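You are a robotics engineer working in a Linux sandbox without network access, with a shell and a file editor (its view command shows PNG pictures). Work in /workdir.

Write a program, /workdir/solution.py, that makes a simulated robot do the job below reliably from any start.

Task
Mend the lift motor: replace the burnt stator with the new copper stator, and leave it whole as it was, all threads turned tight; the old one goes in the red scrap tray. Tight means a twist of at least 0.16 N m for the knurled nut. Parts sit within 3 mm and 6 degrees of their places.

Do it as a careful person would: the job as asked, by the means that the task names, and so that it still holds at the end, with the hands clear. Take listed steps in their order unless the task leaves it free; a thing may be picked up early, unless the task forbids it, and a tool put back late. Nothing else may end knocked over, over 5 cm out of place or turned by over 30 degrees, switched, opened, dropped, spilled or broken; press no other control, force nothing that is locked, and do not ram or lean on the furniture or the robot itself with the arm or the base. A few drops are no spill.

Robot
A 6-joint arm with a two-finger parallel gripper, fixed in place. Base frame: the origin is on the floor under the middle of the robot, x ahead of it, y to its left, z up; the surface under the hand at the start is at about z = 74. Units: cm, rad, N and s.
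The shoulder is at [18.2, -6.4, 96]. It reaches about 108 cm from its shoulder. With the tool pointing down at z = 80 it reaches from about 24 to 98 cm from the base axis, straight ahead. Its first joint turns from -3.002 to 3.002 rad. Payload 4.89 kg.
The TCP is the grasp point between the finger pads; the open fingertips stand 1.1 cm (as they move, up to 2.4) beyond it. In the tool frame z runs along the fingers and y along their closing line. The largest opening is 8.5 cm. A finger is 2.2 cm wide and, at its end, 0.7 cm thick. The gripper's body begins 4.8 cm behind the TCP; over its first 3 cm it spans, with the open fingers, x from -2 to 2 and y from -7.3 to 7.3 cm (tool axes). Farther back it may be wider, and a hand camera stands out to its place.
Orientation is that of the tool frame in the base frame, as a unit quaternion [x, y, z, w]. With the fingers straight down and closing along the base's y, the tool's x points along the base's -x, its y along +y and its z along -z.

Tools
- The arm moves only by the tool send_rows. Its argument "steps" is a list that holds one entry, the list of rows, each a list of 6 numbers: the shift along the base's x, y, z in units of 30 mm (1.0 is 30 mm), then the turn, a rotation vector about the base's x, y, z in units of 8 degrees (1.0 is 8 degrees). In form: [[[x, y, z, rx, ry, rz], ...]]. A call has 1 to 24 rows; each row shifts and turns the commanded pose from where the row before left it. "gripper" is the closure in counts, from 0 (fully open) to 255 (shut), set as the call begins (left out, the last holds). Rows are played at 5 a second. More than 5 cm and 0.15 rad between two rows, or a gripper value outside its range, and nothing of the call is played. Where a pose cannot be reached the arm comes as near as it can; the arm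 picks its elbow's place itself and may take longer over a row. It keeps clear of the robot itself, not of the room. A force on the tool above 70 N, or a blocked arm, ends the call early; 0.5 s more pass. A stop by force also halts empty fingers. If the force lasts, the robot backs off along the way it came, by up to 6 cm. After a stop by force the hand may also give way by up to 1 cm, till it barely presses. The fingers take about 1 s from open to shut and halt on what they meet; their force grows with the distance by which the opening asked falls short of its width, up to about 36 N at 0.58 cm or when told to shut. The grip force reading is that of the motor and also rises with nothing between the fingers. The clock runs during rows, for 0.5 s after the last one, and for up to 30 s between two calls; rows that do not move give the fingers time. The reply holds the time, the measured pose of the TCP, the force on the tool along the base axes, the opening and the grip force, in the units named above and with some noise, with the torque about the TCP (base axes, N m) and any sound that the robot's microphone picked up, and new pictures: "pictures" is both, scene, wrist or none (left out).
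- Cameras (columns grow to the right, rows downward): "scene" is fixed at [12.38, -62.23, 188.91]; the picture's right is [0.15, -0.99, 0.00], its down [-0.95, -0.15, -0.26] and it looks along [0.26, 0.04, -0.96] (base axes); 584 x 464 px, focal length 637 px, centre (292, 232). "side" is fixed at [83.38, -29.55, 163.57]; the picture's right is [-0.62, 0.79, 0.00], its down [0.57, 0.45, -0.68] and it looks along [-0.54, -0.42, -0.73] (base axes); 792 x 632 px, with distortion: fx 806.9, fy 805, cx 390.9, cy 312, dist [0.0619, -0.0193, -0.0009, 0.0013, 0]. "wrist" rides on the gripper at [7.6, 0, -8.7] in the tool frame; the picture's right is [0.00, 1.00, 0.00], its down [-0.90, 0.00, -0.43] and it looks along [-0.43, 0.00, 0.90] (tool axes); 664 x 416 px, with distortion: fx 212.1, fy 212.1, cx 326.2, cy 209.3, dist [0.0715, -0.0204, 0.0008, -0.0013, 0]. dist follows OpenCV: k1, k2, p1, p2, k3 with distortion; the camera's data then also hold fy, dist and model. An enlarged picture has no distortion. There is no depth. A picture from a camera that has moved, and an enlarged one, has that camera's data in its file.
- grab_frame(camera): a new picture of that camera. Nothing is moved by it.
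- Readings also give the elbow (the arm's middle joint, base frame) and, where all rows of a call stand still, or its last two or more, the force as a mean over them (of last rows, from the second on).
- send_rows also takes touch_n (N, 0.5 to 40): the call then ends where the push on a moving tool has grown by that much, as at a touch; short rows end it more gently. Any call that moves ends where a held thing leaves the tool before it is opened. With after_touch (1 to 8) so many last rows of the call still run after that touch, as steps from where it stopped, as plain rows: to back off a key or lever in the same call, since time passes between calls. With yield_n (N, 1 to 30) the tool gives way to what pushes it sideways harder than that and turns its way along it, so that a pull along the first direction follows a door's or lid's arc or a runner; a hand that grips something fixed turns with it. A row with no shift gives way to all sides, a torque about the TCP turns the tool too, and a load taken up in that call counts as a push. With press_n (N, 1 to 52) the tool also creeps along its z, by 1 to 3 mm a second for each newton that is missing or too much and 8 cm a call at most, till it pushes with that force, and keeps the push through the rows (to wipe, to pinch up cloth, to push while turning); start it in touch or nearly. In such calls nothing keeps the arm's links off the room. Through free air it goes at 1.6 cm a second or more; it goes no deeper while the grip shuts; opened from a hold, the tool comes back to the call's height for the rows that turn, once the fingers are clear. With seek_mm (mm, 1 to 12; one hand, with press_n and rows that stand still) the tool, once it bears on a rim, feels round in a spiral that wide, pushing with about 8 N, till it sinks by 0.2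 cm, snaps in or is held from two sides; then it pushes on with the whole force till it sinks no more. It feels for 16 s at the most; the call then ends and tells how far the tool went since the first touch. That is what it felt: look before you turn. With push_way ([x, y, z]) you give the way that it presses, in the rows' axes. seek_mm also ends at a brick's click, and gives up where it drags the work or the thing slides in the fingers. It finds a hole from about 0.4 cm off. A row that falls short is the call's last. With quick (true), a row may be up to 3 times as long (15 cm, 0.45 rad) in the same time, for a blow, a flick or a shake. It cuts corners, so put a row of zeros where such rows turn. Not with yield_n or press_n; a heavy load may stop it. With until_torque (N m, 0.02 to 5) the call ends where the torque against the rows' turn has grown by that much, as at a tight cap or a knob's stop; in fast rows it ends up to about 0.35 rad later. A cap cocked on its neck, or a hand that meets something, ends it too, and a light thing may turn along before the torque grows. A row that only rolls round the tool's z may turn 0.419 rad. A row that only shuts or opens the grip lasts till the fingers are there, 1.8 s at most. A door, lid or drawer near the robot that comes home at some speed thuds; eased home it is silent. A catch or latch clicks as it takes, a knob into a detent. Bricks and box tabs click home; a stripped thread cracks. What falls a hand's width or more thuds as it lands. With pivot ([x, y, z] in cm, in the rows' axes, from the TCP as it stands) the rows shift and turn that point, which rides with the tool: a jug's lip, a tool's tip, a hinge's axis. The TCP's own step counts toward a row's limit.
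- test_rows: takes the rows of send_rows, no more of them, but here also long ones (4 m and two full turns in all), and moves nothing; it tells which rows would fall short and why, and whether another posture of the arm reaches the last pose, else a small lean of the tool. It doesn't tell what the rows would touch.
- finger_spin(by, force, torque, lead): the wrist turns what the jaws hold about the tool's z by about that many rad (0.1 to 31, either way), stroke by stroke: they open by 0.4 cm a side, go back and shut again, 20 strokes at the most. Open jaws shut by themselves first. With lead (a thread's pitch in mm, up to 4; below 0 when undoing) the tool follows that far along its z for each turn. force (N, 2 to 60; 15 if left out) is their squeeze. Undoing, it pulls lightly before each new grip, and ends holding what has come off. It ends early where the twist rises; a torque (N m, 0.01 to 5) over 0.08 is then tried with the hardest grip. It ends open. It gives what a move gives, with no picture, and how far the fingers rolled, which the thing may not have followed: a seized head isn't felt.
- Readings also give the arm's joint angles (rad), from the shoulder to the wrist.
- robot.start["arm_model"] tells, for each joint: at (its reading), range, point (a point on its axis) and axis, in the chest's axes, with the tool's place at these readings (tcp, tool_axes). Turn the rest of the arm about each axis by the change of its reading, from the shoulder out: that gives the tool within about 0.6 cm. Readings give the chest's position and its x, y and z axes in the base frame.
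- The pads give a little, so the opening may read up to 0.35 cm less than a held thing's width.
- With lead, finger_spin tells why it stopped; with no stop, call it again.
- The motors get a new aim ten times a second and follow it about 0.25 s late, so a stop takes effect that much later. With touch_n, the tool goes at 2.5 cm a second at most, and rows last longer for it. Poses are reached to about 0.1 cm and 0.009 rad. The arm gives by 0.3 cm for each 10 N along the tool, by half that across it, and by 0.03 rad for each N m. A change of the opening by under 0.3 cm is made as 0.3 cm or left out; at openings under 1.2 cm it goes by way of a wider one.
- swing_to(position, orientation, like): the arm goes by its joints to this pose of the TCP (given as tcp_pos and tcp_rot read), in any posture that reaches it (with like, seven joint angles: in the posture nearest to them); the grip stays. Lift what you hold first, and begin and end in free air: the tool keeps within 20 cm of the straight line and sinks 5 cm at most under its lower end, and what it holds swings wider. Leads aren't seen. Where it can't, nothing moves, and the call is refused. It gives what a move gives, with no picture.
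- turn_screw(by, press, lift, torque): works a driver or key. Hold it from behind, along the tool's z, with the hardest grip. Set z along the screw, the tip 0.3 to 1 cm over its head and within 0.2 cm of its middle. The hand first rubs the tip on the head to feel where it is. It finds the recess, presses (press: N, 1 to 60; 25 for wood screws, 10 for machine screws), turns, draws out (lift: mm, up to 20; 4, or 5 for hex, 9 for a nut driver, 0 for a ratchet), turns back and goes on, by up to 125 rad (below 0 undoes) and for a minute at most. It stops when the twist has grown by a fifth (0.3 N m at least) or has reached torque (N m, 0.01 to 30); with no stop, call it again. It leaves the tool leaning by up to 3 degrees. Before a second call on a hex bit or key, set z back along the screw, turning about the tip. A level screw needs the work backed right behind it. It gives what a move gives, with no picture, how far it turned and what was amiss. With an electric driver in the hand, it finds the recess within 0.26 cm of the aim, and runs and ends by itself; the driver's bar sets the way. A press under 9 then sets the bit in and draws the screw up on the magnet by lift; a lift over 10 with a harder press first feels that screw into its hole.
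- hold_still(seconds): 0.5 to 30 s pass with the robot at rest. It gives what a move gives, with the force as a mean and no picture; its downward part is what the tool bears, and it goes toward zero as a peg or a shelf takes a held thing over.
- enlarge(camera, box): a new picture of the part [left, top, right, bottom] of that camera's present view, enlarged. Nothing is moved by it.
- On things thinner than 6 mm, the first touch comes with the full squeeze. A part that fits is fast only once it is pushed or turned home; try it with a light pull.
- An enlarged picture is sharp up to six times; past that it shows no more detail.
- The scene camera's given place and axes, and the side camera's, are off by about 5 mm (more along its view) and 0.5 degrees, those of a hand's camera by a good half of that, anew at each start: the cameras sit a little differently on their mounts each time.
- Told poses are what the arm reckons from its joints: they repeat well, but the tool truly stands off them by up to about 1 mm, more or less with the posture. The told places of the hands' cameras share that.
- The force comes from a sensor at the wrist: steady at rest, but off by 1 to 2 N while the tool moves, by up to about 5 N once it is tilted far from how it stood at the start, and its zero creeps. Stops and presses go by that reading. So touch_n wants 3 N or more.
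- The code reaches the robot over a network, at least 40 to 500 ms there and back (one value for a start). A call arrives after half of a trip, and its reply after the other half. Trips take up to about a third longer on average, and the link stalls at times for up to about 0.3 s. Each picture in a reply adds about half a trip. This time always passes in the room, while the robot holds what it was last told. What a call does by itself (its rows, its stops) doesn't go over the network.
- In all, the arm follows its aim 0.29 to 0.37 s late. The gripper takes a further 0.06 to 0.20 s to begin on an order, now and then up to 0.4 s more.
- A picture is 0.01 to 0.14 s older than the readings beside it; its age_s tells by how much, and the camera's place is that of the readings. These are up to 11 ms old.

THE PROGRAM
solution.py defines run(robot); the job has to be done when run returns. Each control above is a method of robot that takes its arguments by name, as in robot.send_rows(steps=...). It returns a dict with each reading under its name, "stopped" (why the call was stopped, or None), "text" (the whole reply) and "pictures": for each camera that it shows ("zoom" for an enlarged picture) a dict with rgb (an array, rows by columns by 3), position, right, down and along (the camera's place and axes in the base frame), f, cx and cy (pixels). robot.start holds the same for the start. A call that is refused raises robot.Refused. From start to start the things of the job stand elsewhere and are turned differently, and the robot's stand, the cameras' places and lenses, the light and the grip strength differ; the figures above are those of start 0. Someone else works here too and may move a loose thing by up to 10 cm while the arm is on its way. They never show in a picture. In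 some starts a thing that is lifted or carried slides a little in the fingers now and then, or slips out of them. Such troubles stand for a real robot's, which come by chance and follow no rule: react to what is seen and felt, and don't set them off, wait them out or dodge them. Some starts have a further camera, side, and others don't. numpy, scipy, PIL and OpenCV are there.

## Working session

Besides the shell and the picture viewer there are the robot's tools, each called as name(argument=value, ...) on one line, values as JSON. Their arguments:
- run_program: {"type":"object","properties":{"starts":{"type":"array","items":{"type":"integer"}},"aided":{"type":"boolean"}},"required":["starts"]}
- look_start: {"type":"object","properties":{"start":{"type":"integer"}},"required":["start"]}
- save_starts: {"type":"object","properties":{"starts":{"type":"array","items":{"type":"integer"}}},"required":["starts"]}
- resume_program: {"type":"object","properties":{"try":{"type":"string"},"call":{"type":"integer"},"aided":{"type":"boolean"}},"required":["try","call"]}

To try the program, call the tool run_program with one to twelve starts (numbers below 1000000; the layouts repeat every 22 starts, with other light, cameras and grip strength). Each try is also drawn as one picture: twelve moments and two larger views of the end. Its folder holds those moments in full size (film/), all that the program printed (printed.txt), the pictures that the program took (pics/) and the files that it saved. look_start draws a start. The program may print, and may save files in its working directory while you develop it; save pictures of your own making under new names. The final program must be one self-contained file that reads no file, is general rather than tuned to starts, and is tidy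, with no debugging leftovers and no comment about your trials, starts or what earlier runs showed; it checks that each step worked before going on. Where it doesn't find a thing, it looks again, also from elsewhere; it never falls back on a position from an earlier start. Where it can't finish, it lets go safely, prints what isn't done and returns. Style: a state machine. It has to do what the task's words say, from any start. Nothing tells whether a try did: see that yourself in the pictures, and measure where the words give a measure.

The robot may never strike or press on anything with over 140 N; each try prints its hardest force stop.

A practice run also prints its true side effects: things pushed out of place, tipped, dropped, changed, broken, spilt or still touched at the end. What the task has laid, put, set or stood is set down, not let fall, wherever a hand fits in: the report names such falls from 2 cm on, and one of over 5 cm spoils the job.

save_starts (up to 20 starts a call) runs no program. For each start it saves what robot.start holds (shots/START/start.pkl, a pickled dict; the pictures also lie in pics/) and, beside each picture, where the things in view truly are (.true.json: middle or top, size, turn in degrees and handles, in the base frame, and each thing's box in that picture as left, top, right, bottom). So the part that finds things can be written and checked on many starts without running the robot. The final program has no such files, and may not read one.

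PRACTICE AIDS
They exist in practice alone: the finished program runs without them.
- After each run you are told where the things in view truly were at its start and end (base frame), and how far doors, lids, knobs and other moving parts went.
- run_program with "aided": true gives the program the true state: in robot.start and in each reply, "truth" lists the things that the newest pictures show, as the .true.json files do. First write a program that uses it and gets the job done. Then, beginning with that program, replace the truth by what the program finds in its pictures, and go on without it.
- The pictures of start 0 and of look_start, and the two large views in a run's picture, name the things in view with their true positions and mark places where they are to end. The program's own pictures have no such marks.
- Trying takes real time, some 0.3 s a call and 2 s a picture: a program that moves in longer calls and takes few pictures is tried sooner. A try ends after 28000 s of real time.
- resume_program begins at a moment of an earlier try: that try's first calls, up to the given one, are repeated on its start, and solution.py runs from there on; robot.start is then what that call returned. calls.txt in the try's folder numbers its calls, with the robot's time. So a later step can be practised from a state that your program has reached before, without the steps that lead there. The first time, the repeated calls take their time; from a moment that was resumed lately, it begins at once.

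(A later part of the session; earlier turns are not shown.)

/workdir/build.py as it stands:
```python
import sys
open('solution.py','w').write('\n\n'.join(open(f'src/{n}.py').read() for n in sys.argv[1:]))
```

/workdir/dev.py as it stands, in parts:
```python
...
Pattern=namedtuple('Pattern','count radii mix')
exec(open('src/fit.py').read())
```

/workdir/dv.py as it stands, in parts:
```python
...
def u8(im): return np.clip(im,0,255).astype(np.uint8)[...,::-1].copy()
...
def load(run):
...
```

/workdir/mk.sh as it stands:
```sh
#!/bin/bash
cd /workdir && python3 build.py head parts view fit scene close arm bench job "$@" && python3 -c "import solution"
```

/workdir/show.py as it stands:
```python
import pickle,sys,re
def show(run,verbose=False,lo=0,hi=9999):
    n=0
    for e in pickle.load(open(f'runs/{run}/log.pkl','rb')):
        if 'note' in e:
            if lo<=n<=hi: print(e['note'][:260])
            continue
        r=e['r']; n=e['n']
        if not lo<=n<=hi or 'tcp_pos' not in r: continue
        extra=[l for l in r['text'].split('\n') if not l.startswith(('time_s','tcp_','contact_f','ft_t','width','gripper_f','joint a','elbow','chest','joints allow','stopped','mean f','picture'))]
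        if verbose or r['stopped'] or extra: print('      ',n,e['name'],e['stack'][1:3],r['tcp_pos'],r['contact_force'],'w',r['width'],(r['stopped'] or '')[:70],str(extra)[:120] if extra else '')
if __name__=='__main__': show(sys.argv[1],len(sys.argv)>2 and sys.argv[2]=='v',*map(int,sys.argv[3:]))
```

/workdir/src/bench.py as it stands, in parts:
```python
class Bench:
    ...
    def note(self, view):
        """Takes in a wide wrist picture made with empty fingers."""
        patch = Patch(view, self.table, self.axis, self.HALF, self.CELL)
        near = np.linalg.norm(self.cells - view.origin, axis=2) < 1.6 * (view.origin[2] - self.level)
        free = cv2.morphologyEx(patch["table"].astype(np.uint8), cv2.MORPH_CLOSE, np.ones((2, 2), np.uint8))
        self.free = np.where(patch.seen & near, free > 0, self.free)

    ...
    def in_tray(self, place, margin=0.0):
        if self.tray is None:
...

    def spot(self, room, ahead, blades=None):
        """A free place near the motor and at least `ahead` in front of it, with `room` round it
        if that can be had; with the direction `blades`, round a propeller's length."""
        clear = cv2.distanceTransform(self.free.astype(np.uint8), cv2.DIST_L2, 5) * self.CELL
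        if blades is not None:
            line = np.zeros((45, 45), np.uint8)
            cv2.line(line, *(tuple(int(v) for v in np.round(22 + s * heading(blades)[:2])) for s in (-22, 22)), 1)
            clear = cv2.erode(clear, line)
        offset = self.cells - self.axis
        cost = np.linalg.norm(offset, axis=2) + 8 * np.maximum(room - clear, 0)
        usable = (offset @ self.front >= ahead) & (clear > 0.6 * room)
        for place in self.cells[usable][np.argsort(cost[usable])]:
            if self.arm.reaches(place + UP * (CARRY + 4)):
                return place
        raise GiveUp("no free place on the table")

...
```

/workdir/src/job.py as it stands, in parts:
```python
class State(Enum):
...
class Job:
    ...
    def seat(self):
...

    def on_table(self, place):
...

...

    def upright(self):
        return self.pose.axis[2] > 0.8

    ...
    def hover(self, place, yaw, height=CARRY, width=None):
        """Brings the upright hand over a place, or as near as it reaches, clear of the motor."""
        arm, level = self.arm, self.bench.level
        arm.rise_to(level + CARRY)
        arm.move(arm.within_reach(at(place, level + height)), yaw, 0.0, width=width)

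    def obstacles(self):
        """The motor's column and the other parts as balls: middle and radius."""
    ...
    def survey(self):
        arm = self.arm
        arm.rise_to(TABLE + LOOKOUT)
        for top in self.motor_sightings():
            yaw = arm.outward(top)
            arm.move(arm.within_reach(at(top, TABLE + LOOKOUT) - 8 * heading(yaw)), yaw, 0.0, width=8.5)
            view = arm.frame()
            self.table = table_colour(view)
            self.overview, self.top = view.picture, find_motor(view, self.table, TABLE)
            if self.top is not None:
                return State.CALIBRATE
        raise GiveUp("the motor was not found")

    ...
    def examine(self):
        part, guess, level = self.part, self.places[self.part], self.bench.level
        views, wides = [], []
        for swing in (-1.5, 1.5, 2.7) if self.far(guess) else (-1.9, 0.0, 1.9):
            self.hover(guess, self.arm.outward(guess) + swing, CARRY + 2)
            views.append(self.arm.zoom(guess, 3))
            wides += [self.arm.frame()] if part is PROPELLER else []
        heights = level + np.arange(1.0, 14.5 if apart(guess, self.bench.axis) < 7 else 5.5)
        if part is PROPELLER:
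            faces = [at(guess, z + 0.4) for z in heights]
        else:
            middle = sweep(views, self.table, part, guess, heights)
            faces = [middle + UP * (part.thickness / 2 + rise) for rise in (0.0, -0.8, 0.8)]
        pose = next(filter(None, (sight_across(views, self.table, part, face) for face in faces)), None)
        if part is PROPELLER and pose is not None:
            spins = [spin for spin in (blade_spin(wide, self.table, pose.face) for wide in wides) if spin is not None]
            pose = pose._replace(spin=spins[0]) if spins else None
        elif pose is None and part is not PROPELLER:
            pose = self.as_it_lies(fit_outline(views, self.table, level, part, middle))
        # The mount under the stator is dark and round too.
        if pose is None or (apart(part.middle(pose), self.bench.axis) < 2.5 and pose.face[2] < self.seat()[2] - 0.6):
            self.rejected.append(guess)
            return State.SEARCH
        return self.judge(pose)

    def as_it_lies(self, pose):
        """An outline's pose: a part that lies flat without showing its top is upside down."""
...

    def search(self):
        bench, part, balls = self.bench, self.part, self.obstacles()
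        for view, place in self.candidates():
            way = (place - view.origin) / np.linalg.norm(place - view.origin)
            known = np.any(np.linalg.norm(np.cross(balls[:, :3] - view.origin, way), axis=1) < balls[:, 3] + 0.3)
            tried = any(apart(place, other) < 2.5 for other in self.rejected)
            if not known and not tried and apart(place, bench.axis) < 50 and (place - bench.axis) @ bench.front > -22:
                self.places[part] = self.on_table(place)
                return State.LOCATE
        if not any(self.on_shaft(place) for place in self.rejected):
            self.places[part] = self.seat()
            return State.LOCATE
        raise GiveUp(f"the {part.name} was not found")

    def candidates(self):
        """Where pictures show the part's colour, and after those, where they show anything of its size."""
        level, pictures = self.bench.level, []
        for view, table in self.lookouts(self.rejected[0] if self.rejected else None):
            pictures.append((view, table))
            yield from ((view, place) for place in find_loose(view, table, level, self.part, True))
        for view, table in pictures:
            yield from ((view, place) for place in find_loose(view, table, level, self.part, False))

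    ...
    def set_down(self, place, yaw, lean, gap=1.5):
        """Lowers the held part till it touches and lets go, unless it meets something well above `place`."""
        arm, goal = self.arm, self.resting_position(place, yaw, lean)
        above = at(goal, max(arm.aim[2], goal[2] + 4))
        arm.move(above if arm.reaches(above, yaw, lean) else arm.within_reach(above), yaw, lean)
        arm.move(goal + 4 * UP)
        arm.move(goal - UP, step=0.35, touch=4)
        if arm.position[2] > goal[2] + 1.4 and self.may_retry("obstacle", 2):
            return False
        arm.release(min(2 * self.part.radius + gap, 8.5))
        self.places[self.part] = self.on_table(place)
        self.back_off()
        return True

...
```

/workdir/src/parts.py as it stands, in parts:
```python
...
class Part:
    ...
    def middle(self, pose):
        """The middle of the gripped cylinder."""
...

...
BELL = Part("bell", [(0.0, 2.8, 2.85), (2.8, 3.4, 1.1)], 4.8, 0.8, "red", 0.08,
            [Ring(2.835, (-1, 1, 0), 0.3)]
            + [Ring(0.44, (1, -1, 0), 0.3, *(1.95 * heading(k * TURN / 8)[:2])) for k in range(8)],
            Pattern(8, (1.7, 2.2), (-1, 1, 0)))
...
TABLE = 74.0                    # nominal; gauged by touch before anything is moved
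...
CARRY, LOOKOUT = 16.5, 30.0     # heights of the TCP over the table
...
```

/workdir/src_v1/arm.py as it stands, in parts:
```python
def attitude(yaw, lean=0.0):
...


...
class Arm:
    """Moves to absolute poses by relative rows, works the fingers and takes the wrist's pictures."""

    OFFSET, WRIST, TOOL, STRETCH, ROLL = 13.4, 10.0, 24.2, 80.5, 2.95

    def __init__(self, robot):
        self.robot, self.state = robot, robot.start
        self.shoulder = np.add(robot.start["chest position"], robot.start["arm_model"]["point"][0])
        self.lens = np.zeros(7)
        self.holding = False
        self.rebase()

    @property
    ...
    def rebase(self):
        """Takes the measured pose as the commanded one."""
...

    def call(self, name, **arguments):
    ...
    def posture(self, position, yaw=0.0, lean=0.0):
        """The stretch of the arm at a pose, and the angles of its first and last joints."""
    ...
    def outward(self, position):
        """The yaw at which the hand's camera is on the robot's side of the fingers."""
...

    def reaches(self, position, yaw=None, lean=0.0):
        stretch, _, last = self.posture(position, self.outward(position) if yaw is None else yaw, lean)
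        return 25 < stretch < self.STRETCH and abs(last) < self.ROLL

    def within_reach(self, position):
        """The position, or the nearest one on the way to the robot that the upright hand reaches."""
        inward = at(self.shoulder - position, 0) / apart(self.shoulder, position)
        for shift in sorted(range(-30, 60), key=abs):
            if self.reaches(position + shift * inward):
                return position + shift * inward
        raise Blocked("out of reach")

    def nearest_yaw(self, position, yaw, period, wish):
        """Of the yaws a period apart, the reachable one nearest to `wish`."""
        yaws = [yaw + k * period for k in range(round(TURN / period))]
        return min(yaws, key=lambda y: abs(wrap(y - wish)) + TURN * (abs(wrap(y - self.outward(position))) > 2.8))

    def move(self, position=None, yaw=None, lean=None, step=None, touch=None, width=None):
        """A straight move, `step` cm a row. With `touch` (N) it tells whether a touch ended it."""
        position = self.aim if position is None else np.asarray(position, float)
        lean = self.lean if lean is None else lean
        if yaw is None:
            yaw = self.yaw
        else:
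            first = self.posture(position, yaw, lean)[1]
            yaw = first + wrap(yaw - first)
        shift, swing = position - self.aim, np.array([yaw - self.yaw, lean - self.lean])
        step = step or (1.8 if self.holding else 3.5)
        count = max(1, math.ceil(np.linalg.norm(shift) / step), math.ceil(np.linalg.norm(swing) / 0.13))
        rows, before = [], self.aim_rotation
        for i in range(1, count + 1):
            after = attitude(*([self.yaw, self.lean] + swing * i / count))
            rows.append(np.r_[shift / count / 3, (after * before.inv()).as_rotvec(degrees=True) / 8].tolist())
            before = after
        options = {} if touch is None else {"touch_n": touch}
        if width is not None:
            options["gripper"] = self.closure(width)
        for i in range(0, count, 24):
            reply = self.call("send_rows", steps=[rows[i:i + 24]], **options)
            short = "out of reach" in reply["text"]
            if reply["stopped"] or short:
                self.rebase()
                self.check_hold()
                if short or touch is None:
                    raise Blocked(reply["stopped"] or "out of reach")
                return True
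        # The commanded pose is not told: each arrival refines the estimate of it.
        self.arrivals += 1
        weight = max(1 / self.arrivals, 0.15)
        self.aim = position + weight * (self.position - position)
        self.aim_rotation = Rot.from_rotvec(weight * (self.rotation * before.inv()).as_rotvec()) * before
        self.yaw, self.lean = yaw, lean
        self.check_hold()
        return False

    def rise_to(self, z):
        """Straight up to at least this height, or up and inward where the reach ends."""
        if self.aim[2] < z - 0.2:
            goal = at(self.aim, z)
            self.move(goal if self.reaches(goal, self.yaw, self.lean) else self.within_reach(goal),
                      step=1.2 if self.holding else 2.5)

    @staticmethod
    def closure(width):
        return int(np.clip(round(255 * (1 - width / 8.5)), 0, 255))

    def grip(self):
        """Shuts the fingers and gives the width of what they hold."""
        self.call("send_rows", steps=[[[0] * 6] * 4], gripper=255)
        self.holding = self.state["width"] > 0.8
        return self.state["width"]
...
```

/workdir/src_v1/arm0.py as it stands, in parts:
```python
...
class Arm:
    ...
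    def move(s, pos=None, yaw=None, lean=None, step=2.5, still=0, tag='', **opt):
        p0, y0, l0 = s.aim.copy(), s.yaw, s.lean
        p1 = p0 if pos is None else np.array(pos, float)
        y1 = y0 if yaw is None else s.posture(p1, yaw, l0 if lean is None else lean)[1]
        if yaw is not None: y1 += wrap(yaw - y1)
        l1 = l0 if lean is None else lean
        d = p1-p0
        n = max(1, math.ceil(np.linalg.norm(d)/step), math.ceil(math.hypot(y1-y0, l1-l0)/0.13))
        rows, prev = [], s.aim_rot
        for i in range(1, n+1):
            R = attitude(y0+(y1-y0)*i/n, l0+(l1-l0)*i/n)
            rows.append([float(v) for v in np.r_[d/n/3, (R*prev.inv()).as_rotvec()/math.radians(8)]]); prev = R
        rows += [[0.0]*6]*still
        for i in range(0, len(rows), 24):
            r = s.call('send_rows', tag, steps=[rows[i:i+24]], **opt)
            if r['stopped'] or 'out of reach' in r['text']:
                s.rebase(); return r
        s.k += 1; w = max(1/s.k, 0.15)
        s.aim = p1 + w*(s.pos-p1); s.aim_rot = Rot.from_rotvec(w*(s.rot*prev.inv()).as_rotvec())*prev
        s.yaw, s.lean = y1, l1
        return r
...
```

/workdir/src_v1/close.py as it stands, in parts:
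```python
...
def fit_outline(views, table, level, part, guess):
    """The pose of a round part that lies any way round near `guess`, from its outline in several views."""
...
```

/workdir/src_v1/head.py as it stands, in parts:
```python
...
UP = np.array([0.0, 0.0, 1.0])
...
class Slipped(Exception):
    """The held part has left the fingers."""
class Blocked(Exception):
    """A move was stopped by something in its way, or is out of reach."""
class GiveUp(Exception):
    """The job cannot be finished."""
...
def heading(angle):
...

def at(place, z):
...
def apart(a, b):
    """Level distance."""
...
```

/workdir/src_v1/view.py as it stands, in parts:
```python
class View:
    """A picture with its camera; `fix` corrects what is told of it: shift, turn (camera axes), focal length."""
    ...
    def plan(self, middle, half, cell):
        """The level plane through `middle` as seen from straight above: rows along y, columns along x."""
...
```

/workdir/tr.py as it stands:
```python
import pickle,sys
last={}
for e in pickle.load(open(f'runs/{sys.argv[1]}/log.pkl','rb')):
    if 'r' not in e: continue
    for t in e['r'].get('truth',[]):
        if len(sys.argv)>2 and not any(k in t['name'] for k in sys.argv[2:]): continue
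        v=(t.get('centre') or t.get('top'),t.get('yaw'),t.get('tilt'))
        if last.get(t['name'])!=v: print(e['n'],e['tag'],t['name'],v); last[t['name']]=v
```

```bash
cd /workdir && python3 show.py 014_start18 0 90 104| cut -c1-170; python3 show.py 014_start18 0 134 185 | grep -v 'q 0\.[0-2]' | cut -c1-170;  python3 tr.py 014_start18 bell | tail -22; echo; python3 tr.py 014_start5 prop;  python3 tr.py 014_start20 copper | head -4
```

```text
> scrap burnt stator t 325.4
    find_tray (array([ 28.6, -59.2,  75.8]), 78) {'name': 'red scrap tray', 'top': [28.6, -59.0, 74.4], 'size': [10.0, 10.0], 'yaw': 170.0}
       95 send_rows ['set_down', 'scrap'] [28.68, -59.26, 77.52] [-0.1, 0.0, 0.9] w 4.56 stopped in row 13: the force on the tool changed by as much as was ask 
> locate burnt stator t 337.7
    find_tray (array([ 28.7, -58.8,  75.8]), 78) {'name': 'red scrap tray', 'top': [28.6, -59.0, 74.4], 'size': [10.0, 10.0], 'yaw': 170.0}
    sight [ 28.49 -59.21  76.76] [0.8 0.1] spin -11.84 q 1.0 TRUE [28.7, -59.2, 75.4] yaw -147.0 tilt 0
> examine burnt stator t 340.9
       134 send_rows ['rise_to', 'lift'] [57.82, -51.0, 90.5] [-0.3, 0.7, -0.2] w 4.2 stopped in row 12: the held thing left the tool; the commanded pose is ['heard: thud
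> locate bell t 406.5
> examine bell t 408.4
    sight [ 55.71 -44.29  77.23] [ 1.5 -5.5] spin 0.94 q 0.71 TRUE [55.7, -44.2, 76.0] yaw -180.0 tilt 6
    sight [ 55.6  -44.26  77.08] [ 1.9 -6. ] spin 0.27 q 0.58 TRUE [55.7, -44.2, 76.0] yaw -180.0 tilt 6
    sight [ 55.58 -44.36  77.1 ] [ 0.1 -5. ] spin -0.45 q 1.0 TRUE [55.7, -44.2, 76.0] yaw -180.0 tilt 6
    judge [ 55.59 -44.23  76.89] [ 0.03 -0.1   1.  ] GRASP
> grasp bell t 421.8
    choose_grasp [91.  0.] facing 360.5
> mount bell t 433.6
    sight [ 47.79 -65.74  90.98] [ 0.3 -5.4] spin -0.72 q 0.98 TRUE [47.9, -65.6, 89.9] yaw 180.0 tilt 6
    measure_hold False [ 0.23  0.1  -0.44] [ 5.7 -0.2]
> park bell t 436.9
    spot [16.  14.5  0. ]
       152 send_rows ['set_down', 'park'] [61.98, -52.81, 90.56] [0.0, -0.4, 0.0] w 2.81 stopped in row 12: the held thing left the tool; the commanded pose is ['heard: t
> locate bell t 442.2
> examine bell t 445.3
    sight [ 66.85 -51.18  76.84] [ 0.1 -1.4] spin 8.78 q 0.87 TRUE [66.9, -51.2, 75.7] yaw -171.0 tilt 0
    sight [ 66.76 -51.19  76.84] [0.  0.2] spin 8.72 q 1.0 TRUE [66.9, -51.2, 75.7] yaw -171.0 tilt 0
    sight [ 66.79 -51.25  76.88] [-0.1 -0.2] spin 8.76 q 1.0 TRUE [66.9, -51.2, 75.7] yaw -171.0 tilt 0
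    judge [ 66.83 -51.2   76.71] [ 0.   -0.02  1.  ] GRASP
> grasp bell t 458.3
    choose_grasp [54.  0.] facing 360.5
> mount bell t 469.7
    sight [ 47.83 -65.41  90.69] [0.5 0.5] spin -0.08 q 0.93 TRUE [47.9, -65.4, 89.6] yaw 180.0 tilt 0
    measure_hold True [ 0.05  0.09 -0.19] [-0.6  0.2]
> locate bell t 481.7
    sight [ 47.91 -65.49  81.62] [0.2 0.1] spin -0.07 q 0.97 TRUE [48.0, -65.5, 80.5] yaw 180.0 tilt 0
    judge [ 47.89 -65.5   81.68] [0. 0. 1.] NEXT
> next bell t 485.1
> locate propeller t 485.1
    sight [ 48.23 -41.45  75.56] [1.1 0.1] spin 0.0 q 0.88 TRUE [48.4, -41.5, 74.7] yaw 177.0 tilt 0
    blade_spin 178.0 TRUE [48.4, -41.5, 74.7] yaw 177.0 tilt 0
    judge [ 48.27 -41.44  75.41] [0. 0. 1.] GRASP
> grasp propeller t 487.5
    choose_grasp [358.   0.] facing 360.5
> mount propeller t 498.3
0  motor bell ([48.0, -65.5, 80.5], 180.0, 0)
71 grasp bell motor bell ([48.0, -65.5, 82.5], 180.0, 0)
72 grasp bell motor bell ([48.0, -65.5, 89.4], 180.0, 0)
73 park bell motor bell ([58.0, -51.0, 89.4], 180.0, 0)
74 park bell motor bell ([58.0, -51.0, 79.7], 180.0, 0)
75 park bell motor bell ([58.0, -51.0, 75.7], 179.0, 0)
133 grasp bell motor bell ([57.9, -50.9, 75.7], 179.0, 0)
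134 grasp bell motor bell ([55.7, -44.2, 76.0], -180.0, 6)
148 grasp bell motor bell ([55.6, -44.2, 76.0], -179.0, 6)
149 grasp bell motor bell ([55.6, -44.1, 89.8], -179.0, 6)
150 mount bell motor bell ([47.9, -65.6, 89.9], 180.0, 6)
152 park bell motor bell ([66.9, -51.2, 75.7], -171.0, 0)
166 grasp bell motor bell ([66.8, -51.2, 75.7], -171.0, 0)
167 grasp bell motor bell ([66.8, -51.1, 89.6], -171.0, 0)
168 mount bell motor bell ([47.9, -65.4, 89.6], 180.0, 0)
170 mount bell motor bell ([48.0, -65.5, 87.7], 180.0, 0)
171 mount bell motor bell ([48.0, -65.5, 80.5], 180.0, 0)

0  lift propeller ([53.0, -70.5, 82.9], 180.0, 0)
52 grasp propeller lift propeller ([53.0, -70.6, 82.9], -180.0, 0)
53 grasp propeller lift propeller ([53.0, -70.5, 84.8], -180.0, 0)
54 grasp propeller lift propeller ([53.0, -70.6, 88.7], -180.0, 0)
55 park propeller lift propeller ([54.4, -47.5, 88.6], 180.0, 0)
56 park propeller lift propeller ([54.5, -47.6, 78.6], 180.0, 0)
57 park propeller lift propeller ([54.5, -47.6, 74.7], 180.0, 0)
158 grasp propeller lift propeller ([55.9, -38.7, 74.7], 180.0, 0)
183 grasp propeller lift propeller ([55.9, -38.8, 74.7], 180.0, 0)
184 grasp propeller lift propeller ([55.9, -38.8, 88.6], 180.0, 0)
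185 mount propeller lift propeller ([53.0, -70.7, 88.6], 180.0, 0)
187 mount propeller lift propeller ([53.0, -70.7, 88.6], -180.0, 0)
188 mount propeller lift propeller ([52.9, -70.6, 86.8], -180.0, 0)
189 mount propeller lift propeller ([53.0, -70.6, 85.6], -180.0, 1)
190 mount propeller lift propeller ([52.9, -70.5, 82.9], -179.0, 0)
0  copper stator ([62.9, -46.2, 75.0], -128.0, 0)
108 grasp copper stator copper stator ([70.0, -52.8, 75.0], -126.0, 0)
125 grasp copper stator copper stator ([70.0, -52.9, 75.0], -125.0, 0)
126 grasp copper stator copper stator ([70.0, -52.9, 88.9], -125.0, 0)
```

```bash
cd /workdir && cat > ed.py <<'EOF'
def sub(path, old, new):
    s=open(path).read()
    assert s.count(old)==1, (path, s.count(old), old[:70])
    open(path,'w').write(s.replace(old,new))
def between(path, a, b, new):
    s=open(path).read(); i=s.index(a); j=s.index(b,i) if b else len(s)
    open(path,'w').write(s[:i]+new+s[j:])
J='src/job.py'; A='src/arm.py'; B='src/bench.py'; C='src/close.py'; S='src/scene.py'; F='src/fit.py'; P='src/parts.py'
EOF
python3 - <<'EOF'
from ed import *
sub(A,'''    OFFSET, WRIST, TOOL, STRETCH, ROLL = 13.4, 10.0, 24.2, 80.5, 2.95
''','''    OFFSET, WRIST, TOOL = 13.4, 10.0, 24.2  # link lengths
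    FOLDED, STRETCHED = 25.0, 80.5          # limits of the distance from shoulder to wrist
    SWING, ROLL = 1.85, 2.95                # limits of the first joint (the robot's body) and the last
''')
between(A,'    def reaches(','    def nearest_yaw','''    def reaches(self, position, yaw=None, lean=0.0):
        stretch, first, last = self.posture(position, self.outward(position) if yaw is None else yaw, lean)
        return self.FOLDED < stretch < self.STRETCHED and abs(first) < self.SWING and abs(last) < self.ROLL

    def within_reach(self, position, yaw=0.0, lean=0.0):
        """The position, or the nearest one on the line to the shoulder that the arm is long enough for."""
        inward = at(self.shoulder - position, 0) / apart(self.shoulder, position)
        for shift in sorted(np.arange(-30, 60, 0.25), key=abs):
            if self.FOLDED < self.posture(position + shift * inward, yaw, lean)[0] < self.STRETCHED:
                return position + shift * inward
        raise Blocked("out of reach")

''')
between(A,'        shift, swing = position - self.aim','        options = {} if touch','''        rows = self.rows_to(position, yaw, lean, step or (1.8 if self.holding else 3.5))
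''')
sub(A,'for i in range(0, count, 24):','for i in range(0, len(rows), 24):')
sub(A,'''        weight = max(1 / self.arrivals, 0.15)
        self.aim = position + weight * (self.position - position)
        self.aim_rotation = Rot.from_rotvec(weight * (self.rotation * before.inv()).as_rotvec()) * before
''','''        weight, turn = max(1 / self.arrivals, 0.15), attitude(yaw, lean)
        self.aim = position + weight * (self.position - position)
        self.aim_rotation = Rot.from_rotvec(weight * (self.rotation * turn.inv()).as_rotvec()) * turn
''')
sub(A,'''    def move(self, position=None''','''    def rows_to(self, position, yaw, lean, step):
        """Rows along the straight way to a pose, bent inward where the arm is too short for it."""
        shift, swing = position - self.aim, np.array([yaw - self.yaw, lean - self.lean])
        count = max(1, math.ceil(math.hypot(np.linalg.norm(shift) / step, np.linalg.norm(swing) / 0.13)))
        rows, place, turn = [], self.aim, self.aim_rotation
        for i in range(1, count + 1):
            angles = [self.yaw, self.lean] + swing * i / count
            next_place = position if i == count else self.within_reach(self.aim + shift * i / count, *angles)
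            next_turn = attitude(*angles)
            rows.append(np.r_[(next_place - place) / 3, (next_turn * turn.inv()).as_rotvec(degrees=True) / 8].tolist())
            place, turn = next_place, next_turn
        return rows

    def move(self, position=None''')
between(A,'            goal = at(self.aim, z)','    @staticmethod','''            self.move(self.within_reach(at(self.aim, z), self.yaw, self.lean), step=1.2 if self.holding else 2.5)

    def swing_forward(self):
        """Turns the arm round its shoulder till it is clear of the robot's own body."""
        while abs(first := self.posture(self.aim, self.yaw, self.lean)[1]) > self.SWING:
            self.move(self.shoulder + Rot.from_rotvec(-0.15 * np.sign(first) * UP).apply(self.aim - self.shoulder))

''')
sub(J,'''        arm.rise_to(TABLE + LOOKOUT)
        for top''','''        arm.rise_to(TABLE + LOOKOUT)
        arm.swing_forward()
        for top''')
sub(J,'''        arm.rise_to(level + CARRY)
        arm.move(arm.within_reach(at(place, level + height)), yaw, 0.0, width=width)''','''        arm.rise_to(level + CARRY)
        if abs(arm.lean) > 0.1:
            arm.move(arm.within_reach(arm.aim), lean=0.0)
        arm.move(arm.within_reach(at(place, level + height)), yaw, 0.0, width=width)''')
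sub(J,'''        arm.move(above if arm.reaches(above, yaw, lean) else arm.within_reach(above), yaw, lean)''','''        arm.move(arm.within_reach(above, yaw, lean), yaw, lean)''')
sub(B,'''            if self.arm.reaches(place + UP * (CARRY + 4)):''','''            if self.arm.reaches(place + UP * (CARRY + 4) + 4 * heading(self.arm.outward(place))):''')
# the red tray is no bell
sub(J,'''            pose = self.as_it_lies(fit_outline(views, self.table, level, part, middle))
''','''            pose = self.as_it_lies(fit_outline(views, self.table, level, part, middle))
            if pose is not None and self.may_be_tray(part.middle(pose)):
                pose = None
''')
sub(J,'''    def upright(self):''','''    def may_be_tray(self, place):
        """The tray's corners are as red and as large as the bell."""
        return self.part is BELL and self.bench.in_tray(place)

    def upright(self):''')
between(J,'            tried = any(apart','    def candidates','''            on_bench = apart(place, bench.axis) < 50 and (place - bench.axis) @ bench.front > -22
            if on_bench and not known and not self.may_be_tray(place) and not self.was_rejected(place):
                self.places[part] = self.on_table(place)
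                return State.LOCATE
        for place in [self.seat()] + ([self.on_table(bench.tray[0])] if bench.tray else []):
            if not self.was_rejected(place):
                self.places[part] = place
                return State.LOCATE
        raise GiveUp(f"the {part.name} was not found")

    def was_rejected(self, place):
        return any(apart(place, other) < 2.5 for other in self.rejected)

''')
EOF
./mk.sh debug && python3 - <<'EOF'
from dv import *
ims=[]
for run in ('014_start3','014_start19'):
  for e in load(run):
    if e['cam']=='wrist' and e['tag'].startswith(('locate propeller','mount propeller')) and len(ims)<6:
        T=e['truth']['lift propeller']; v=View(e['pic'],e['lens'])
        im,_=v.plan(np.array(T['centre']),14,0.04); im=u8(im)
        if run.endswith('19'): im=np.rot90(im).copy()
        ims.append(im[250:450][::-1].copy())
cv2.imwrite('m.png',np.vstack([np.hstack(ims[i:i+2]) for i in range(0,6,2)]))
EOF
```

```text
(no output)
```

View /workdir/m.png

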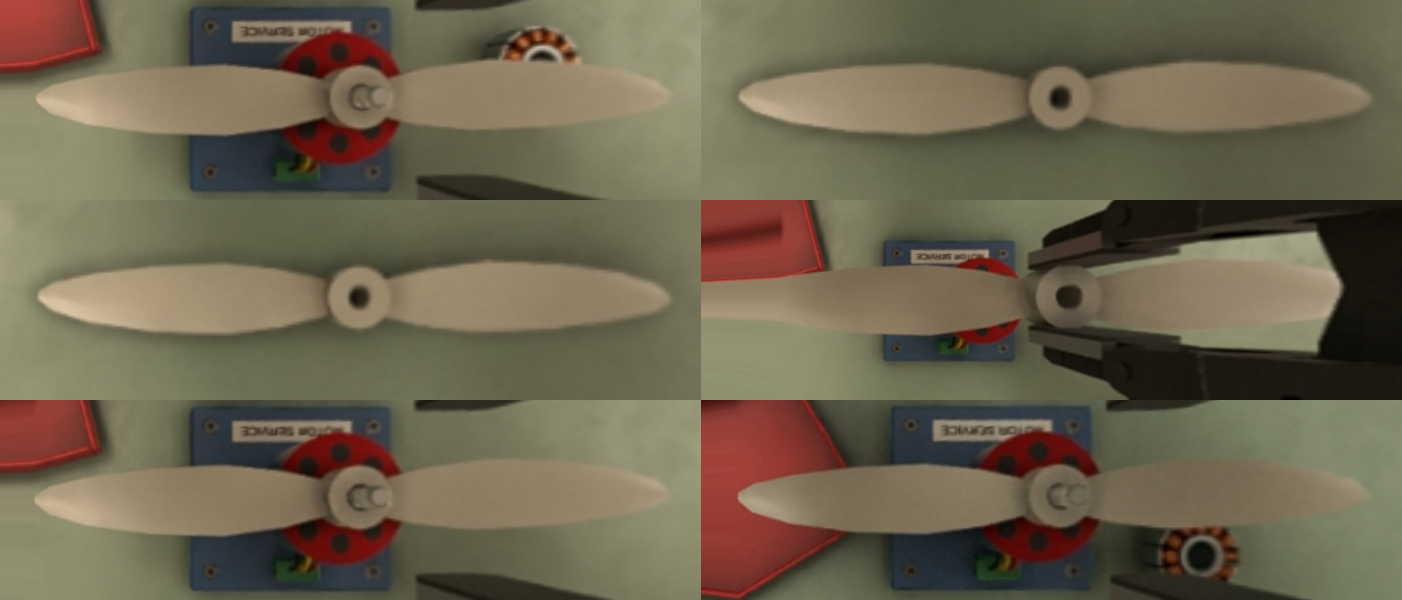

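```bash
cd /workdir && cat > seq.py <<'EOF'
import pickle,sys,glob,re
AB={'locate':'L','next':'|','grasp':'G','park':'P','mount':'M','examine':'E','search':'S','turn_over':'TURN','survey':'sv','calibrate':'cal','unscrew':'U','scrap':'X','tighten':'T','inspect':'I'}
for d in sorted(glob.glob(f'runs/{sys.argv[1]}_start*'),key=lambda d:int(d.split('start')[1])):
    try: L=pickle.load(open(d+'/log.pkl','rb'))
    except Exception as e: print(d,'no log'); continue
    out=[]
    for e in L:
        if 'note' in e:
            if e['note'].startswith('>'): out.append(AB.get(e['note'].split()[1],e['note'].split()[1]))
            if e['note'].startswith(('CRASH','FAULT')): out.append('<'+e['note'][:5]+'>')
        else:
            s=e['r'].get('stopped') or ''
            if 'left the tool' in s: out.append('<slip>')
            if 'out of reach' in e['r']['text']: out.append('<reach>')
            if e['args'].get('seek_mm'): out.append('<seek>')
    print(d.split('start')[1],' '.join(out))
EOF
```

```text
(no output)
```

run_program(starts=[0,2,14,28,29,32,34,37,38,39,45,48], aided=true)

```text
start 0: the program ran to its end; ended at 650 s after 182 calls; force stops 0; side effects: none; picture: runs/017_start0/film.png
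truly, at the start (base frame, cm): copper stator middle [50.1, -62.9, 75.0], turned -164.0 degrees; motor bell middle [43.0, -70.5, 80.5], turned 180.0 degrees; lift propeller middle [43.0, -70.5, 82.9], turned 180.0 degrees; knurled nut middle [43.0, -70.5, 84.7], turned 180.0 degrees; red scrap tray top [19.4, -65.4, 74.4], turned 157.0 degrees; blade carton middle [-7.0, -85.5, 77.0], turned 90.0 degrees
truly, at the end (base frame, cm): copper stator middle [43.0, -70.5, 79.6], turned -150.0 degrees; motor bell middle [43.0, -70.6, 80.5], turned 180.0 degrees; lift propeller middle [43.0, -70.5, 82.9], turned -180.0 degrees; knurled nut middle [43.0, -70.5, 84.7], turned -178.0 degrees; burnt stator middle [19.7, -65.5, 75.4], turned -159.0 degrees; red scrap tray top [19.4, -65.4, 74.4], turned 157.0 degrees; scrap tray middle [19.4, -65.4, 75.2], turned 157.0 degrees; leaflet middle [54.7, -89.7, 87.3], turned -175.0 degrees
The motor is mended, its nut is tight, and the burnt stator lies in the scrap tray.

start 2: the program ran to its end; ended at 715 s after 194 calls; force stops 0; side effects: none; picture: runs/017_start2/film.png
truly, at the start (base frame, cm): copper stator middle [44.9, -83.1, 75.0], turned 153.0 degrees; motor bell middle [38.0, -75.5, 80.5], turned 180.0 degrees; lift propeller middle [38.0, -75.5, 82.9], turned 180.0 degrees; knurled nut middle [38.0, -75.5, 84.7], turned 180.0 degrees; red scrap tray top [19.9, -71.4, 74.4], turned 146.0 degrees; blade carton middle [-12.0, -90.5, 77.0], turned 90.0 degrees
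truly, at the end (base frame, cm): copper stator middle [38.0, -75.5, 79.6], turned 150.0 degrees; motor bell middle [38.0, -75.5, 80.5], turned -180.0 degrees; lift propeller middle [38.0, -75.5, 82.9], turned 179.0 degrees; knurled nut middle [38.0, -75.5, 84.7], turned 135.0 degrees; burnt stator middle [20.1, -71.3, 75.4], turned -171.0 degrees; red scrap tray top [19.9, -71.4, 74.4], turned 146.0 degrees; scrap tray middle [19.9, -71.4, 75.2], turned 146.0 degrees
The motor is mended, its nut is tight, and the burnt stator lies in the scrap tray.

start 14: the program ran to its end; ended at 616 s after 176 calls; force stops 0; side effects: none; picture: runs/017_start14/film.png
truly, at the start (base frame, cm): copper stator middle [70.5, -62.8, 75.0], turned -104.0 degrees; motor bell middle [58.0, -65.5, 80.5], turned 180.0 degrees; lift propeller middle [58.0, -65.5, 82.9], turned 180.0 degrees; knurled nut middle [58.0, -65.5, 84.7], turned 180.0 degrees; red scrap tray top [36.8, -61.8, 74.4], turned -144.0 degrees; scrap tray middle [36.8, -61.8, 75.2], turned -144.0 degrees
truly, at the end (base frame, cm): copper stator middle [58.0, -65.5, 79.6], turned -90.0 degrees; motor bell middle [58.1, -65.5, 80.5], turned -179.0 degrees; lift propeller middle [58.0, -65.5, 82.9], turned -179.0 degrees; knurled nut middle [58.0, -65.5, 84.7], turned -179.0 degrees; burnt stator middle [37.0, -61.6, 75.4], turned 171.0 degrees; red scrap tray top [36.8, -61.9, 74.4], turned -144.0 degrees; scrap tray middle [36.8, -61.9, 75.2], turned -144.0 degrees; leaflet middle [67.0, -83.3, 87.3], turned -180.0 degrees
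The motor is mended, its nut is tight, and the burnt stator lies in the scrap tray.

start 28: the program ran to its end; ended at 684 s after 199 calls; force stops 0; side effects: none; picture: runs/017_start28/film.png
truly, at the start (base frame, cm): copper stator middle [69.8, -60.6, 75.0], turned -93.0 degrees; motor bell middle [48.0, -65.5, 80.5], turned 180.0 degrees; lift propeller middle [48.0, -65.5, 82.9], turned 180.0 degrees; knurled nut middle [48.0, -65.5, 84.7], turned 180.0 degrees; red scrap tray top [25.3, -60.7, 74.4], turned -179.0 degrees; blade carton middle [-2.0, -80.5, 77.0], turned 90.0 degrees; scrap tray middle [25.3, -60.7, 75.2], turned -179.0 degrees
truly, at the end (base frame, cm): copper stator middle [48.0, -65.5, 79.6], turned -90.0 degrees; motor bell middle [48.1, -65.5, 80.5], turned 180.0 degrees; lift propeller middle [48.0, -65.6, 82.9], turned 180.0 degrees; knurled nut middle [48.0, -65.5, 84.7], turned 146.0 degrees; burnt stator middle [25.6, -60.7, 75.4], turned -158.0 degrees; red scrap tray top [25.3, -60.7, 74.4], turned -179.0 degrees; scrap tray middle [25.3, -60.7, 75.2], turned -179.0 degrees; leaflet middle [58.9, -88.8, 87.3], turned 165.0 degrees
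The burnt stator slipped out of the fingers.
The copper stator slipped out of the fingers.
The motor is mended, its nut is tight, and the burnt stator lies in the scrap tray.

start 29: the program ran to its end; ended at 716 s after 208 calls; force stops 0; side effects: none; picture: runs/017_start29/film.png
truly, at the start (base frame, cm): copper stator middle [57.7, -69.3, 75.0], turned -81.0 degrees; motor bell middle [48.0, -65.5, 80.5], turned 180.0 degrees; lift propeller middle [48.0, -65.5, 82.9], turned 180.0 degrees; knurled nut middle [48.0, -65.5, 84.7], turned 180.0 degrees; red scrap tray top [35.4, -69.6, 74.4], turned 177.0 degrees
truly, at the end (base frame, cm): copper stator middle [48.0, -65.5, 79.6], turned -90.0 degrees; motor bell middle [48.0, -65.5, 80.5], turned 180.0 degrees; lift propeller middle [48.0, -65.5, 82.9], turned 179.0 degrees; knurled nut middle [48.0, -65.5, 84.7], turned -175.0 degrees; burnt stator middle [35.5, -69.3, 75.4], turned -141.0 degrees; red scrap tray top [35.4, -69.6, 74.4], turned 177.0 degrees; scrap tray middle [35.4, -69.6, 75.2], turned 177.0 degrees
The motor is mended, its nut is tight, and the burnt stator lies in the scrap tray.

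start 32: the program ran to its end; ended at 653 s after 191 calls; force stops 0; side effects: none; picture: runs/017_start32/film.png
truly, at the start (base frame, cm): copper stator middle [67.2, -70.5, 75.0], turned -148.0 degrees; motor bell middle [48.0, -65.5, 80.5], turned 180.0 degrees; lift propeller middle [48.0, -65.5, 82.9], turned 180.0 degrees; knurled nut middle [48.0, -65.5, 84.7], turned 180.0 degrees; red scrap tray top [27.4, -62.4, 74.4], turned -146.0 degrees; scrap tray middle [27.4, -62.4, 75.2], turned -146.0 degrees
truly, at the end (base frame, cm): copper stator middle [48.0, -65.5, 79.6], turned -150.0 degrees; motor bell middle [48.0, -65.5, 80.5], turned 180.0 degrees; lift propeller middle [48.0, -65.5, 82.9], turned 179.0 degrees; knurled nut middle [48.0, -65.5, 84.7], turned 165.0 degrees; burnt stator middle [27.6, -62.5, 75.4], turned 171.0 degrees; red scrap tray top [27.4, -62.4, 74.4], turned -146.0 degrees; scrap tray middle [27.4, -62.4, 75.2], turned -146.0 degrees
The motor is mended, its nut is tight, and the burnt stator lies in the scrap tray.

start 34: the program ran to its end; ended at 708 s after 193 calls; force stops 0; side effects: none; picture: runs/017_start34/film.png
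truly, at the start (base frame, cm): copper stator middle [52.0, -78.8, 75.0], turned 82.0 degrees; motor bell middle [43.0, -75.5, 80.5], turned 180.0 degrees; lift propeller middle [43.0, -75.5, 82.9], turned 180.0 degrees; knurled nut middle [43.0, -75.5, 84.7], turned 180.0 degrees; red scrap tray top [24.7, -69.5, 74.4], turned -180.0 degrees
truly, at the end (base frame, cm): copper stator middle [43.0, -75.5, 79.6], turned 59.0 degrees; motor bell middle [43.0, -75.5, 80.5], turned -180.0 degrees; lift propeller middle [42.9, -75.5, 82.9], turned 180.0 degrees; knurled nut middle [43.0, -75.5, 84.7], turned 147.0 degrees; burnt stator middle [25.0, -69.5, 75.4], turned 135.0 degrees; red scrap tray top [24.8, -69.5, 74.4], turned -180.0 degrees; scrap tray middle [24.8, -69.5, 75.2], turned -180.0 degrees; leaflet middle [48.0, -100.3, 87.3], turned -172.0 degrees
The motor is mended, its nut is tight, and the burnt stator lies in the scrap tray.

start 37: the program ran to its end; ended at 665 s after 190 calls; force stops 0; side effects: none; picture: runs/017_start37/film.png
truly, at the start (base frame, cm): copper stator middle [68.7, -70.6, 75.0], turned -34.0 degrees; motor bell middle [53.0, -70.5, 80.5], turned 180.0 degrees; lift propeller middle [53.0, -70.5, 82.9], turned 180.0 degrees; knurled nut middle [53.0, -70.5, 84.7], turned 180.0 degrees; red scrap tray top [35.8, -75.6, 74.4], turned -177.0 degrees
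truly, at the end (base frame, cm): copper stator middle [53.0, -70.5, 79.6], turned -61.0 degrees; motor bell middle [53.0, -70.5, 80.5], turned 180.0 degrees; lift propeller middle [52.9, -70.5, 82.9], turned -180.0 degrees; knurled nut middle [53.0, -70.5, 84.7], turned -100.0 degrees; burnt stator middle [35.8, -75.8, 75.4], turned 141.0 degrees; red scrap tray top [35.8, -75.7, 74.4], turned -177.0 degrees; scrap tray middle [35.8, -75.7, 75.2], turned -177.0 degrees
The knurled nut slipped out of the fingers.
The motor is mended, its nut is tight, and the burnt stator lies in the scrap tray.

start 38: the program ran to its end; ended at 619 s after 176 calls; force stops 0; side effects: none; picture: runs/017_start38/film.png
truly, at the start (base frame, cm): copper stator middle [66.1, -60.7, 75.0], turned -40.0 degrees; motor bell middle [53.0, -65.5, 80.5], turned 180.0 degrees; lift propeller middle [53.0, -65.5, 82.9], turned 180.0 degrees; knurled nut middle [53.0, -65.5, 84.7], turned 180.0 degrees; red scrap tray top [27.9, -65.9, 74.4], turned 159.0 degrees
truly, at the end (base frame, cm): copper stator middle [52.9, -65.5, 79.6], turned -30.0 degrees; motor bell middle [52.9, -65.5, 80.5], turned -180.0 degrees; lift propeller middle [52.9, -65.5, 82.9], turned 180.0 degrees; knurled nut middle [53.0, -65.5, 84.7], turned 135.0 degrees; burnt stator middle [28.2, -65.9, 75.4], turned -153.0 degrees; red scrap tray top [27.9, -66.0, 74.4], turned 159.0 degrees; scrap tray middle [27.9, -66.0, 75.2], turned 159.0 degrees
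The motor is mended, its nut is tight, and the burnt stator lies in the scrap tray.

start 39: the program ran to its end; ended at 648 s after 176 calls; force stops 0; side effects: none; picture: runs/017_start39/film.png
truly, at the start (base frame, cm): copper stator middle [41.2, -58.5, 75.0], turned 160.0 degrees; motor bell middle [38.0, -70.5, 80.5], turned 180.0 degrees; lift propeller middle [38.0, -70.5, 82.9], turned 180.0 degrees; knurled nut middle [38.0, -70.5, 84.7], turned 180.0 degrees; red scrap tray top [16.3, -76.4, 74.4], turned 177.0 degrees
truly, at the end (base frame, cm): copper stator middle [38.0, -70.5, 79.6], turned 149.0 degrees; motor bell middle [38.0, -70.5, 80.5], turned 180.0 degrees; lift propeller middle [38.0, -70.5, 82.9], turned 180.0 degrees; knurled nut middle [38.0, -70.5, 84.7], turned 134.0 degrees; burnt stator middle [16.3, -76.4, 75.4], turned 141.0 degrees; red scrap tray top [16.3, -76.4, 74.4], turned 177.0 degrees; scrap tray middle [16.3, -76.4, 75.2], turned 177.0 degrees
The motor is mended, its nut is tight, and the burnt stator lies in the scrap tray.

start 45: the program ran to its end; ended at 629 s after 176 calls; force stops 0; side effects: none; picture: runs/017_start45/film.png
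truly, at the start (base frame, cm): copper stator middle [60.9, -58.9, 75.0], turned -165.0 degrees; motor bell middle [48.0, -65.5, 80.5], turned 180.0 degrees; lift propeller middle [48.0, -65.5, 82.9], turned 180.0 degrees; knurled nut middle [48.0, -65.5, 84.7], turned 180.0 degrees; red scrap tray top [27.9, -59.7, 74.4], turned -164.0 degrees; scrap tray middle [27.9, -59.7, 75.2], turned -164.0 degrees
truly, at the end (base frame, cm): copper stator middle [48.0, -65.5, 79.6], turned -151.0 degrees; motor bell middle [48.0, -65.5, 80.5], turned 180.0 degrees; lift propeller middle [48.0, -65.6, 82.9], turned 180.0 degrees; knurled nut middle [48.0, -65.5, 84.7], turned 165.0 degrees; burnt stator middle [27.8, -59.7, 75.4], turned 153.0 degrees; red scrap tray top [27.9, -59.7, 74.4], turned -164.0 degrees; scrap tray middle [27.9, -59.7, 75.2], turned -164.0 degrees; leaflet middle [52.9, -88.4, 87.3], turned -178.0 degrees
The motor is mended, its nut is tight, and the burnt stator lies in the scrap tray.

start 48: the program ran to its end; ended at 614 s after 184 calls; force stops 0; side effects: none; picture: runs/017_start48/film.png
truly, at the start (base frame, cm): copper stator middle [61.0, -56.2, 75.0], turned 172.0 degrees; motor bell middle [43.0, -65.5, 80.5], turned 180.0 degrees; lift propeller middle [43.0, -65.5, 82.9], turned 180.0 degrees; knurled nut middle [43.0, -65.5, 84.7], turned 180.0 degrees; red scrap tray top [26.6, -59.0, 74.4], turned -175.0 degrees; scrap tray middle [26.6, -59.0, 75.2], turned -175.0 degrees
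truly, at the end (base frame, cm): copper stator middle [43.1, -65.5, 79.6], turned 180.0 degrees; motor bell middle [43.0, -65.5, 80.5], turned -180.0 degrees; lift propeller middle [43.1, -65.5, 82.9], turned 180.0 degrees; knurled nut middle [43.0, -65.5, 84.7], turned 134.0 degrees; burnt stator middle [26.9, -58.9, 75.4], turned 142.0 degrees; red scrap tray top [26.6, -59.0, 74.4], turned -175.0 degrees; scrap tray middle [26.6, -59.0, 75.2], turned -175.0 degrees
The motor is mended, its nut is tight, and the burnt stator lies in the scrap tray.
```

```bash
cd /workdir && python3 seq.py 017; python3 - <<'EOF'
import pickle,glob
for d in sorted(glob.glob('runs/017_start*'))[:12]:
    L=[e for e in pickle.load(open(d+'/log.pkl','rb')) if 'r' in e and e['name']=='finger_spin' and e['tag'].startswith('tighten')]
    r=L[-1]['r']
    print(d[9:], len(L), round(sum(e['r'].get('fingers rolled',0) for e in L),1), r['ft_torque'], r['tcp_pos'][2], r['stopped'], [l for l in r['text'].split('\n') if 'heard' in l or 'twist' in l and 'stopped' not in l])
print(L[-1]['r']['text'])
EOF
```

```text
0 sv cal | L G U P L | L G P L | L G P L | L G X L | S L G M L | L G M L | L G M L | L G M T L | I
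2 sv cal | L G U P L | L G P L | L G P L | L G X L | S L G P L G M L | L G M L | L G M L | L G M T L | I
14 sv cal | L G U P L | L G P L | L G P L | L G X L | S L G M L | L G M L | L G M L | L G M T L | I
28 sv cal | L G U P L | L G P L | L G P L | L G X <slip> L G X L | S L G <slip> L G M L | L G M L | L G M L | L G M T L | I
29 sv cal | L G U P L | L G P L | L G P L | L G X L E | S L E G M L | L G L E G M L | L G M L | L G M T L | I
32 sv cal | L G U P L | L G P L | L G P L | L G X L | S L G P L G M L | L G M L | L G M L | L G M T L | I
34 sv cal | L G U P L | L G P L | L G P L | L G X L | S L G P L G M L | L G M L | L G M L | L G M T L | I
37 sv cal | L G U P <slip> L | L G P L | L G P L | L G X L | S L G P L G M L | L G M L | L G M L | L G M T L | I
38 sv cal | L G U P L | L G P L | L G P L | L G X L | S L G M L | L G M L | L G M L | L G M T L | I
39 sv cal | L G U P L | L G P L | L G P L | L G X L | S L G M L | L G M L | L G M L | L G M T L | I
45 sv cal | L G U P L | L G P L | L G P L | L G X L | S L G M L | L G M L | L G M L | L G M T L | I
48 sv cal | L G U P L | L G P L | L G P L | L G X L E | S L G M L | L G M L | L G M L | L G M T L | I
start0 3 37.5 [0.03, 0.01, 0.02] 87.1 the twist at the wrist rose to the torque asked for []
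start14 3 37.5 [-0.04, -0.03, 0.0] 86.52 the twist at the wrist rose to the torque asked for []
start2 3 37.3 [-0.09, 0.0, 0.0] 86.83 the twist at the wrist rose to the torque asked for []
start28 3 37.5 [-0.03, -0.04, 0.0] 86.85 the twist at the wrist rose to the torque asked for []
start29 3 37.6 [-0.04, -0.05, -0.02] 86.94 the twist at the wrist rose to the torque asked for []
start32 3 37.5 [-0.02, 0.05, 0.02] 86.79 the twist at the wrist rose to the torque asked for []
start34 3 37.7 [0.06, 0.05, 0.0] 86.91 the twist at the wrist rose to the torque asked for []
start37 3 41.6 [-0.08, -0.05, 0.03] 87.56 the twist at the wrist rose to the torque asked for []
start38 3 37.5 [0.06, 0.07, -0.01] 86.67 the twist at the wrist rose to the torque asked for []
start39 3 37.7 [0.04, 0.04, 0.0] 86.89 the twist at the wrist rose to the torque asked for []
start45 3 37.5 [0.05, -0.02, 0.02] 86.79 the twist at the wrist rose to the torque asked for []
start48 3 37.5 [0.02, 0.02, 0.01] 86.89 the twist at the wrist rose to the torque asked for []
time_s: 605.9
tcp_pos: [43.02, -65.5, 86.89]
tcp_rot: [0.878, 0.478, 0.0, 0.003]
contact_force: [0.2, 0.0, 0.1]
mean force: [0.27, -0.22, 0.18]
ft_torque: [0.02, 0.02, 0.01]
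width: 4.4
gripper_force: 0.0
joint angles: [-1.236, 0.731, 0.0, 1.278, 2.014, 1.571, 0.908]
elbow: [16.0, -26.59, 127.59]
chest position: [-0.03, -0.01, 96.0]
chest axes: [[1.0, 0.0, 0.0], [0.0, 1.0, 0.0], [0.0, 0.0, 1.0]]
fingers rolled: 2.251
strokes: 3
stopped: the twist at the wrist rose to the torque asked for
```

```bash
cd /workdir && cat > mkfault.py <<'EOF'
import pickle,sys,json
starts=[pickle.load(open(f'shots/{i}/start.pkl','rb'))['tcp_pos'] for i in range(22)]
cases=json.loads(sys.argv[1])
open('src/fault.py','w').write('''
_STARTS = %r
_CASES = %r
_PARTS = dict(nut=NUT, prop=PROPELLER, bell=BELL, burnt=BURNT, copper=COPPER)
def _faulty(name):
    f = getattr(Job, name)
    def g(self):
        arm, bench = self.arm, self.bench
        if not hasattr(self, 'cases'):
            k = int(np.argmin(np.linalg.norm(np.array(_STARTS) - arm.robot.start['tcp_pos'], axis=1)))
            self.cases = [list(c) for c in _CASES.get(str(k), [])]
        for c in self.cases:
            part, state, along, front, height, tilt, about = c
            if _PARTS[part] is self.part and state == name and arm.holding:
                self.cases.remove(c); note('FAULT', c)
                self.hover(bench.axis + along * heading(bench.facing) + front * bench.front, bench.facing, CARRY)
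                axis = heading(bench.facing + math.radians(about)); n = max(1, math.ceil(abs(tilt) / 7.5))
                turn = list(axis * tilt / n / 8); dz = (height - CARRY) / 3 / n
                arm.call('send_rows', steps=[[[0, 0, 0] + turn] * n])
                arm.call('send_rows', steps=[[[0, 0, dz, 0, 0, 0]] * n])
                arm.call('send_rows', steps=[[[0] * 6] * 8], gripper=0)
                arm.call('send_rows', steps=[[[0, 0, -dz, 0, 0, 0]] * n])
                arm.call('send_rows', steps=[[[0, 0, 0] + [-t for t in turn]] * n])
                arm.rebase(); arm.holding = False
                raise Slipped()
        return f(self)
    setattr(Job, name, g)
for _n in ('park', 'scrap', 'mount'): _faulty(_n)
''' % (starts,cases))
EOF
python3 mkfault.py '{"1":[["nut","park",0,12,14,70,90]], "3":[["nut","mount",3,3,16.5,40,90]], "4":[["prop","park",0,14,14,-75,0]], "6":[["prop","mount",2,3,16.5,20,90]], "7":[["bell","park",0,12,14,70,90]], "8":[["bell","mount",1.5,1.5,16.5,10,90]], "9":[["burnt","scrap",-8,10,14,70,90]], "10":[["copper","mount",0,10,12,80,90]], "11":[["burnt","scrap",1.5,0,16.5,15,90]], "13":[["copper","mount",2,-1,16.5,15,90]], "16":[["bell","mount",-6,10,16.5,-60,0]], "19":[["nut","park",1,0,16.5,20,90],["bell","mount",0,12,14,50,90]]}' && ./mk.sh debug fault
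```

```text
(no output)
```

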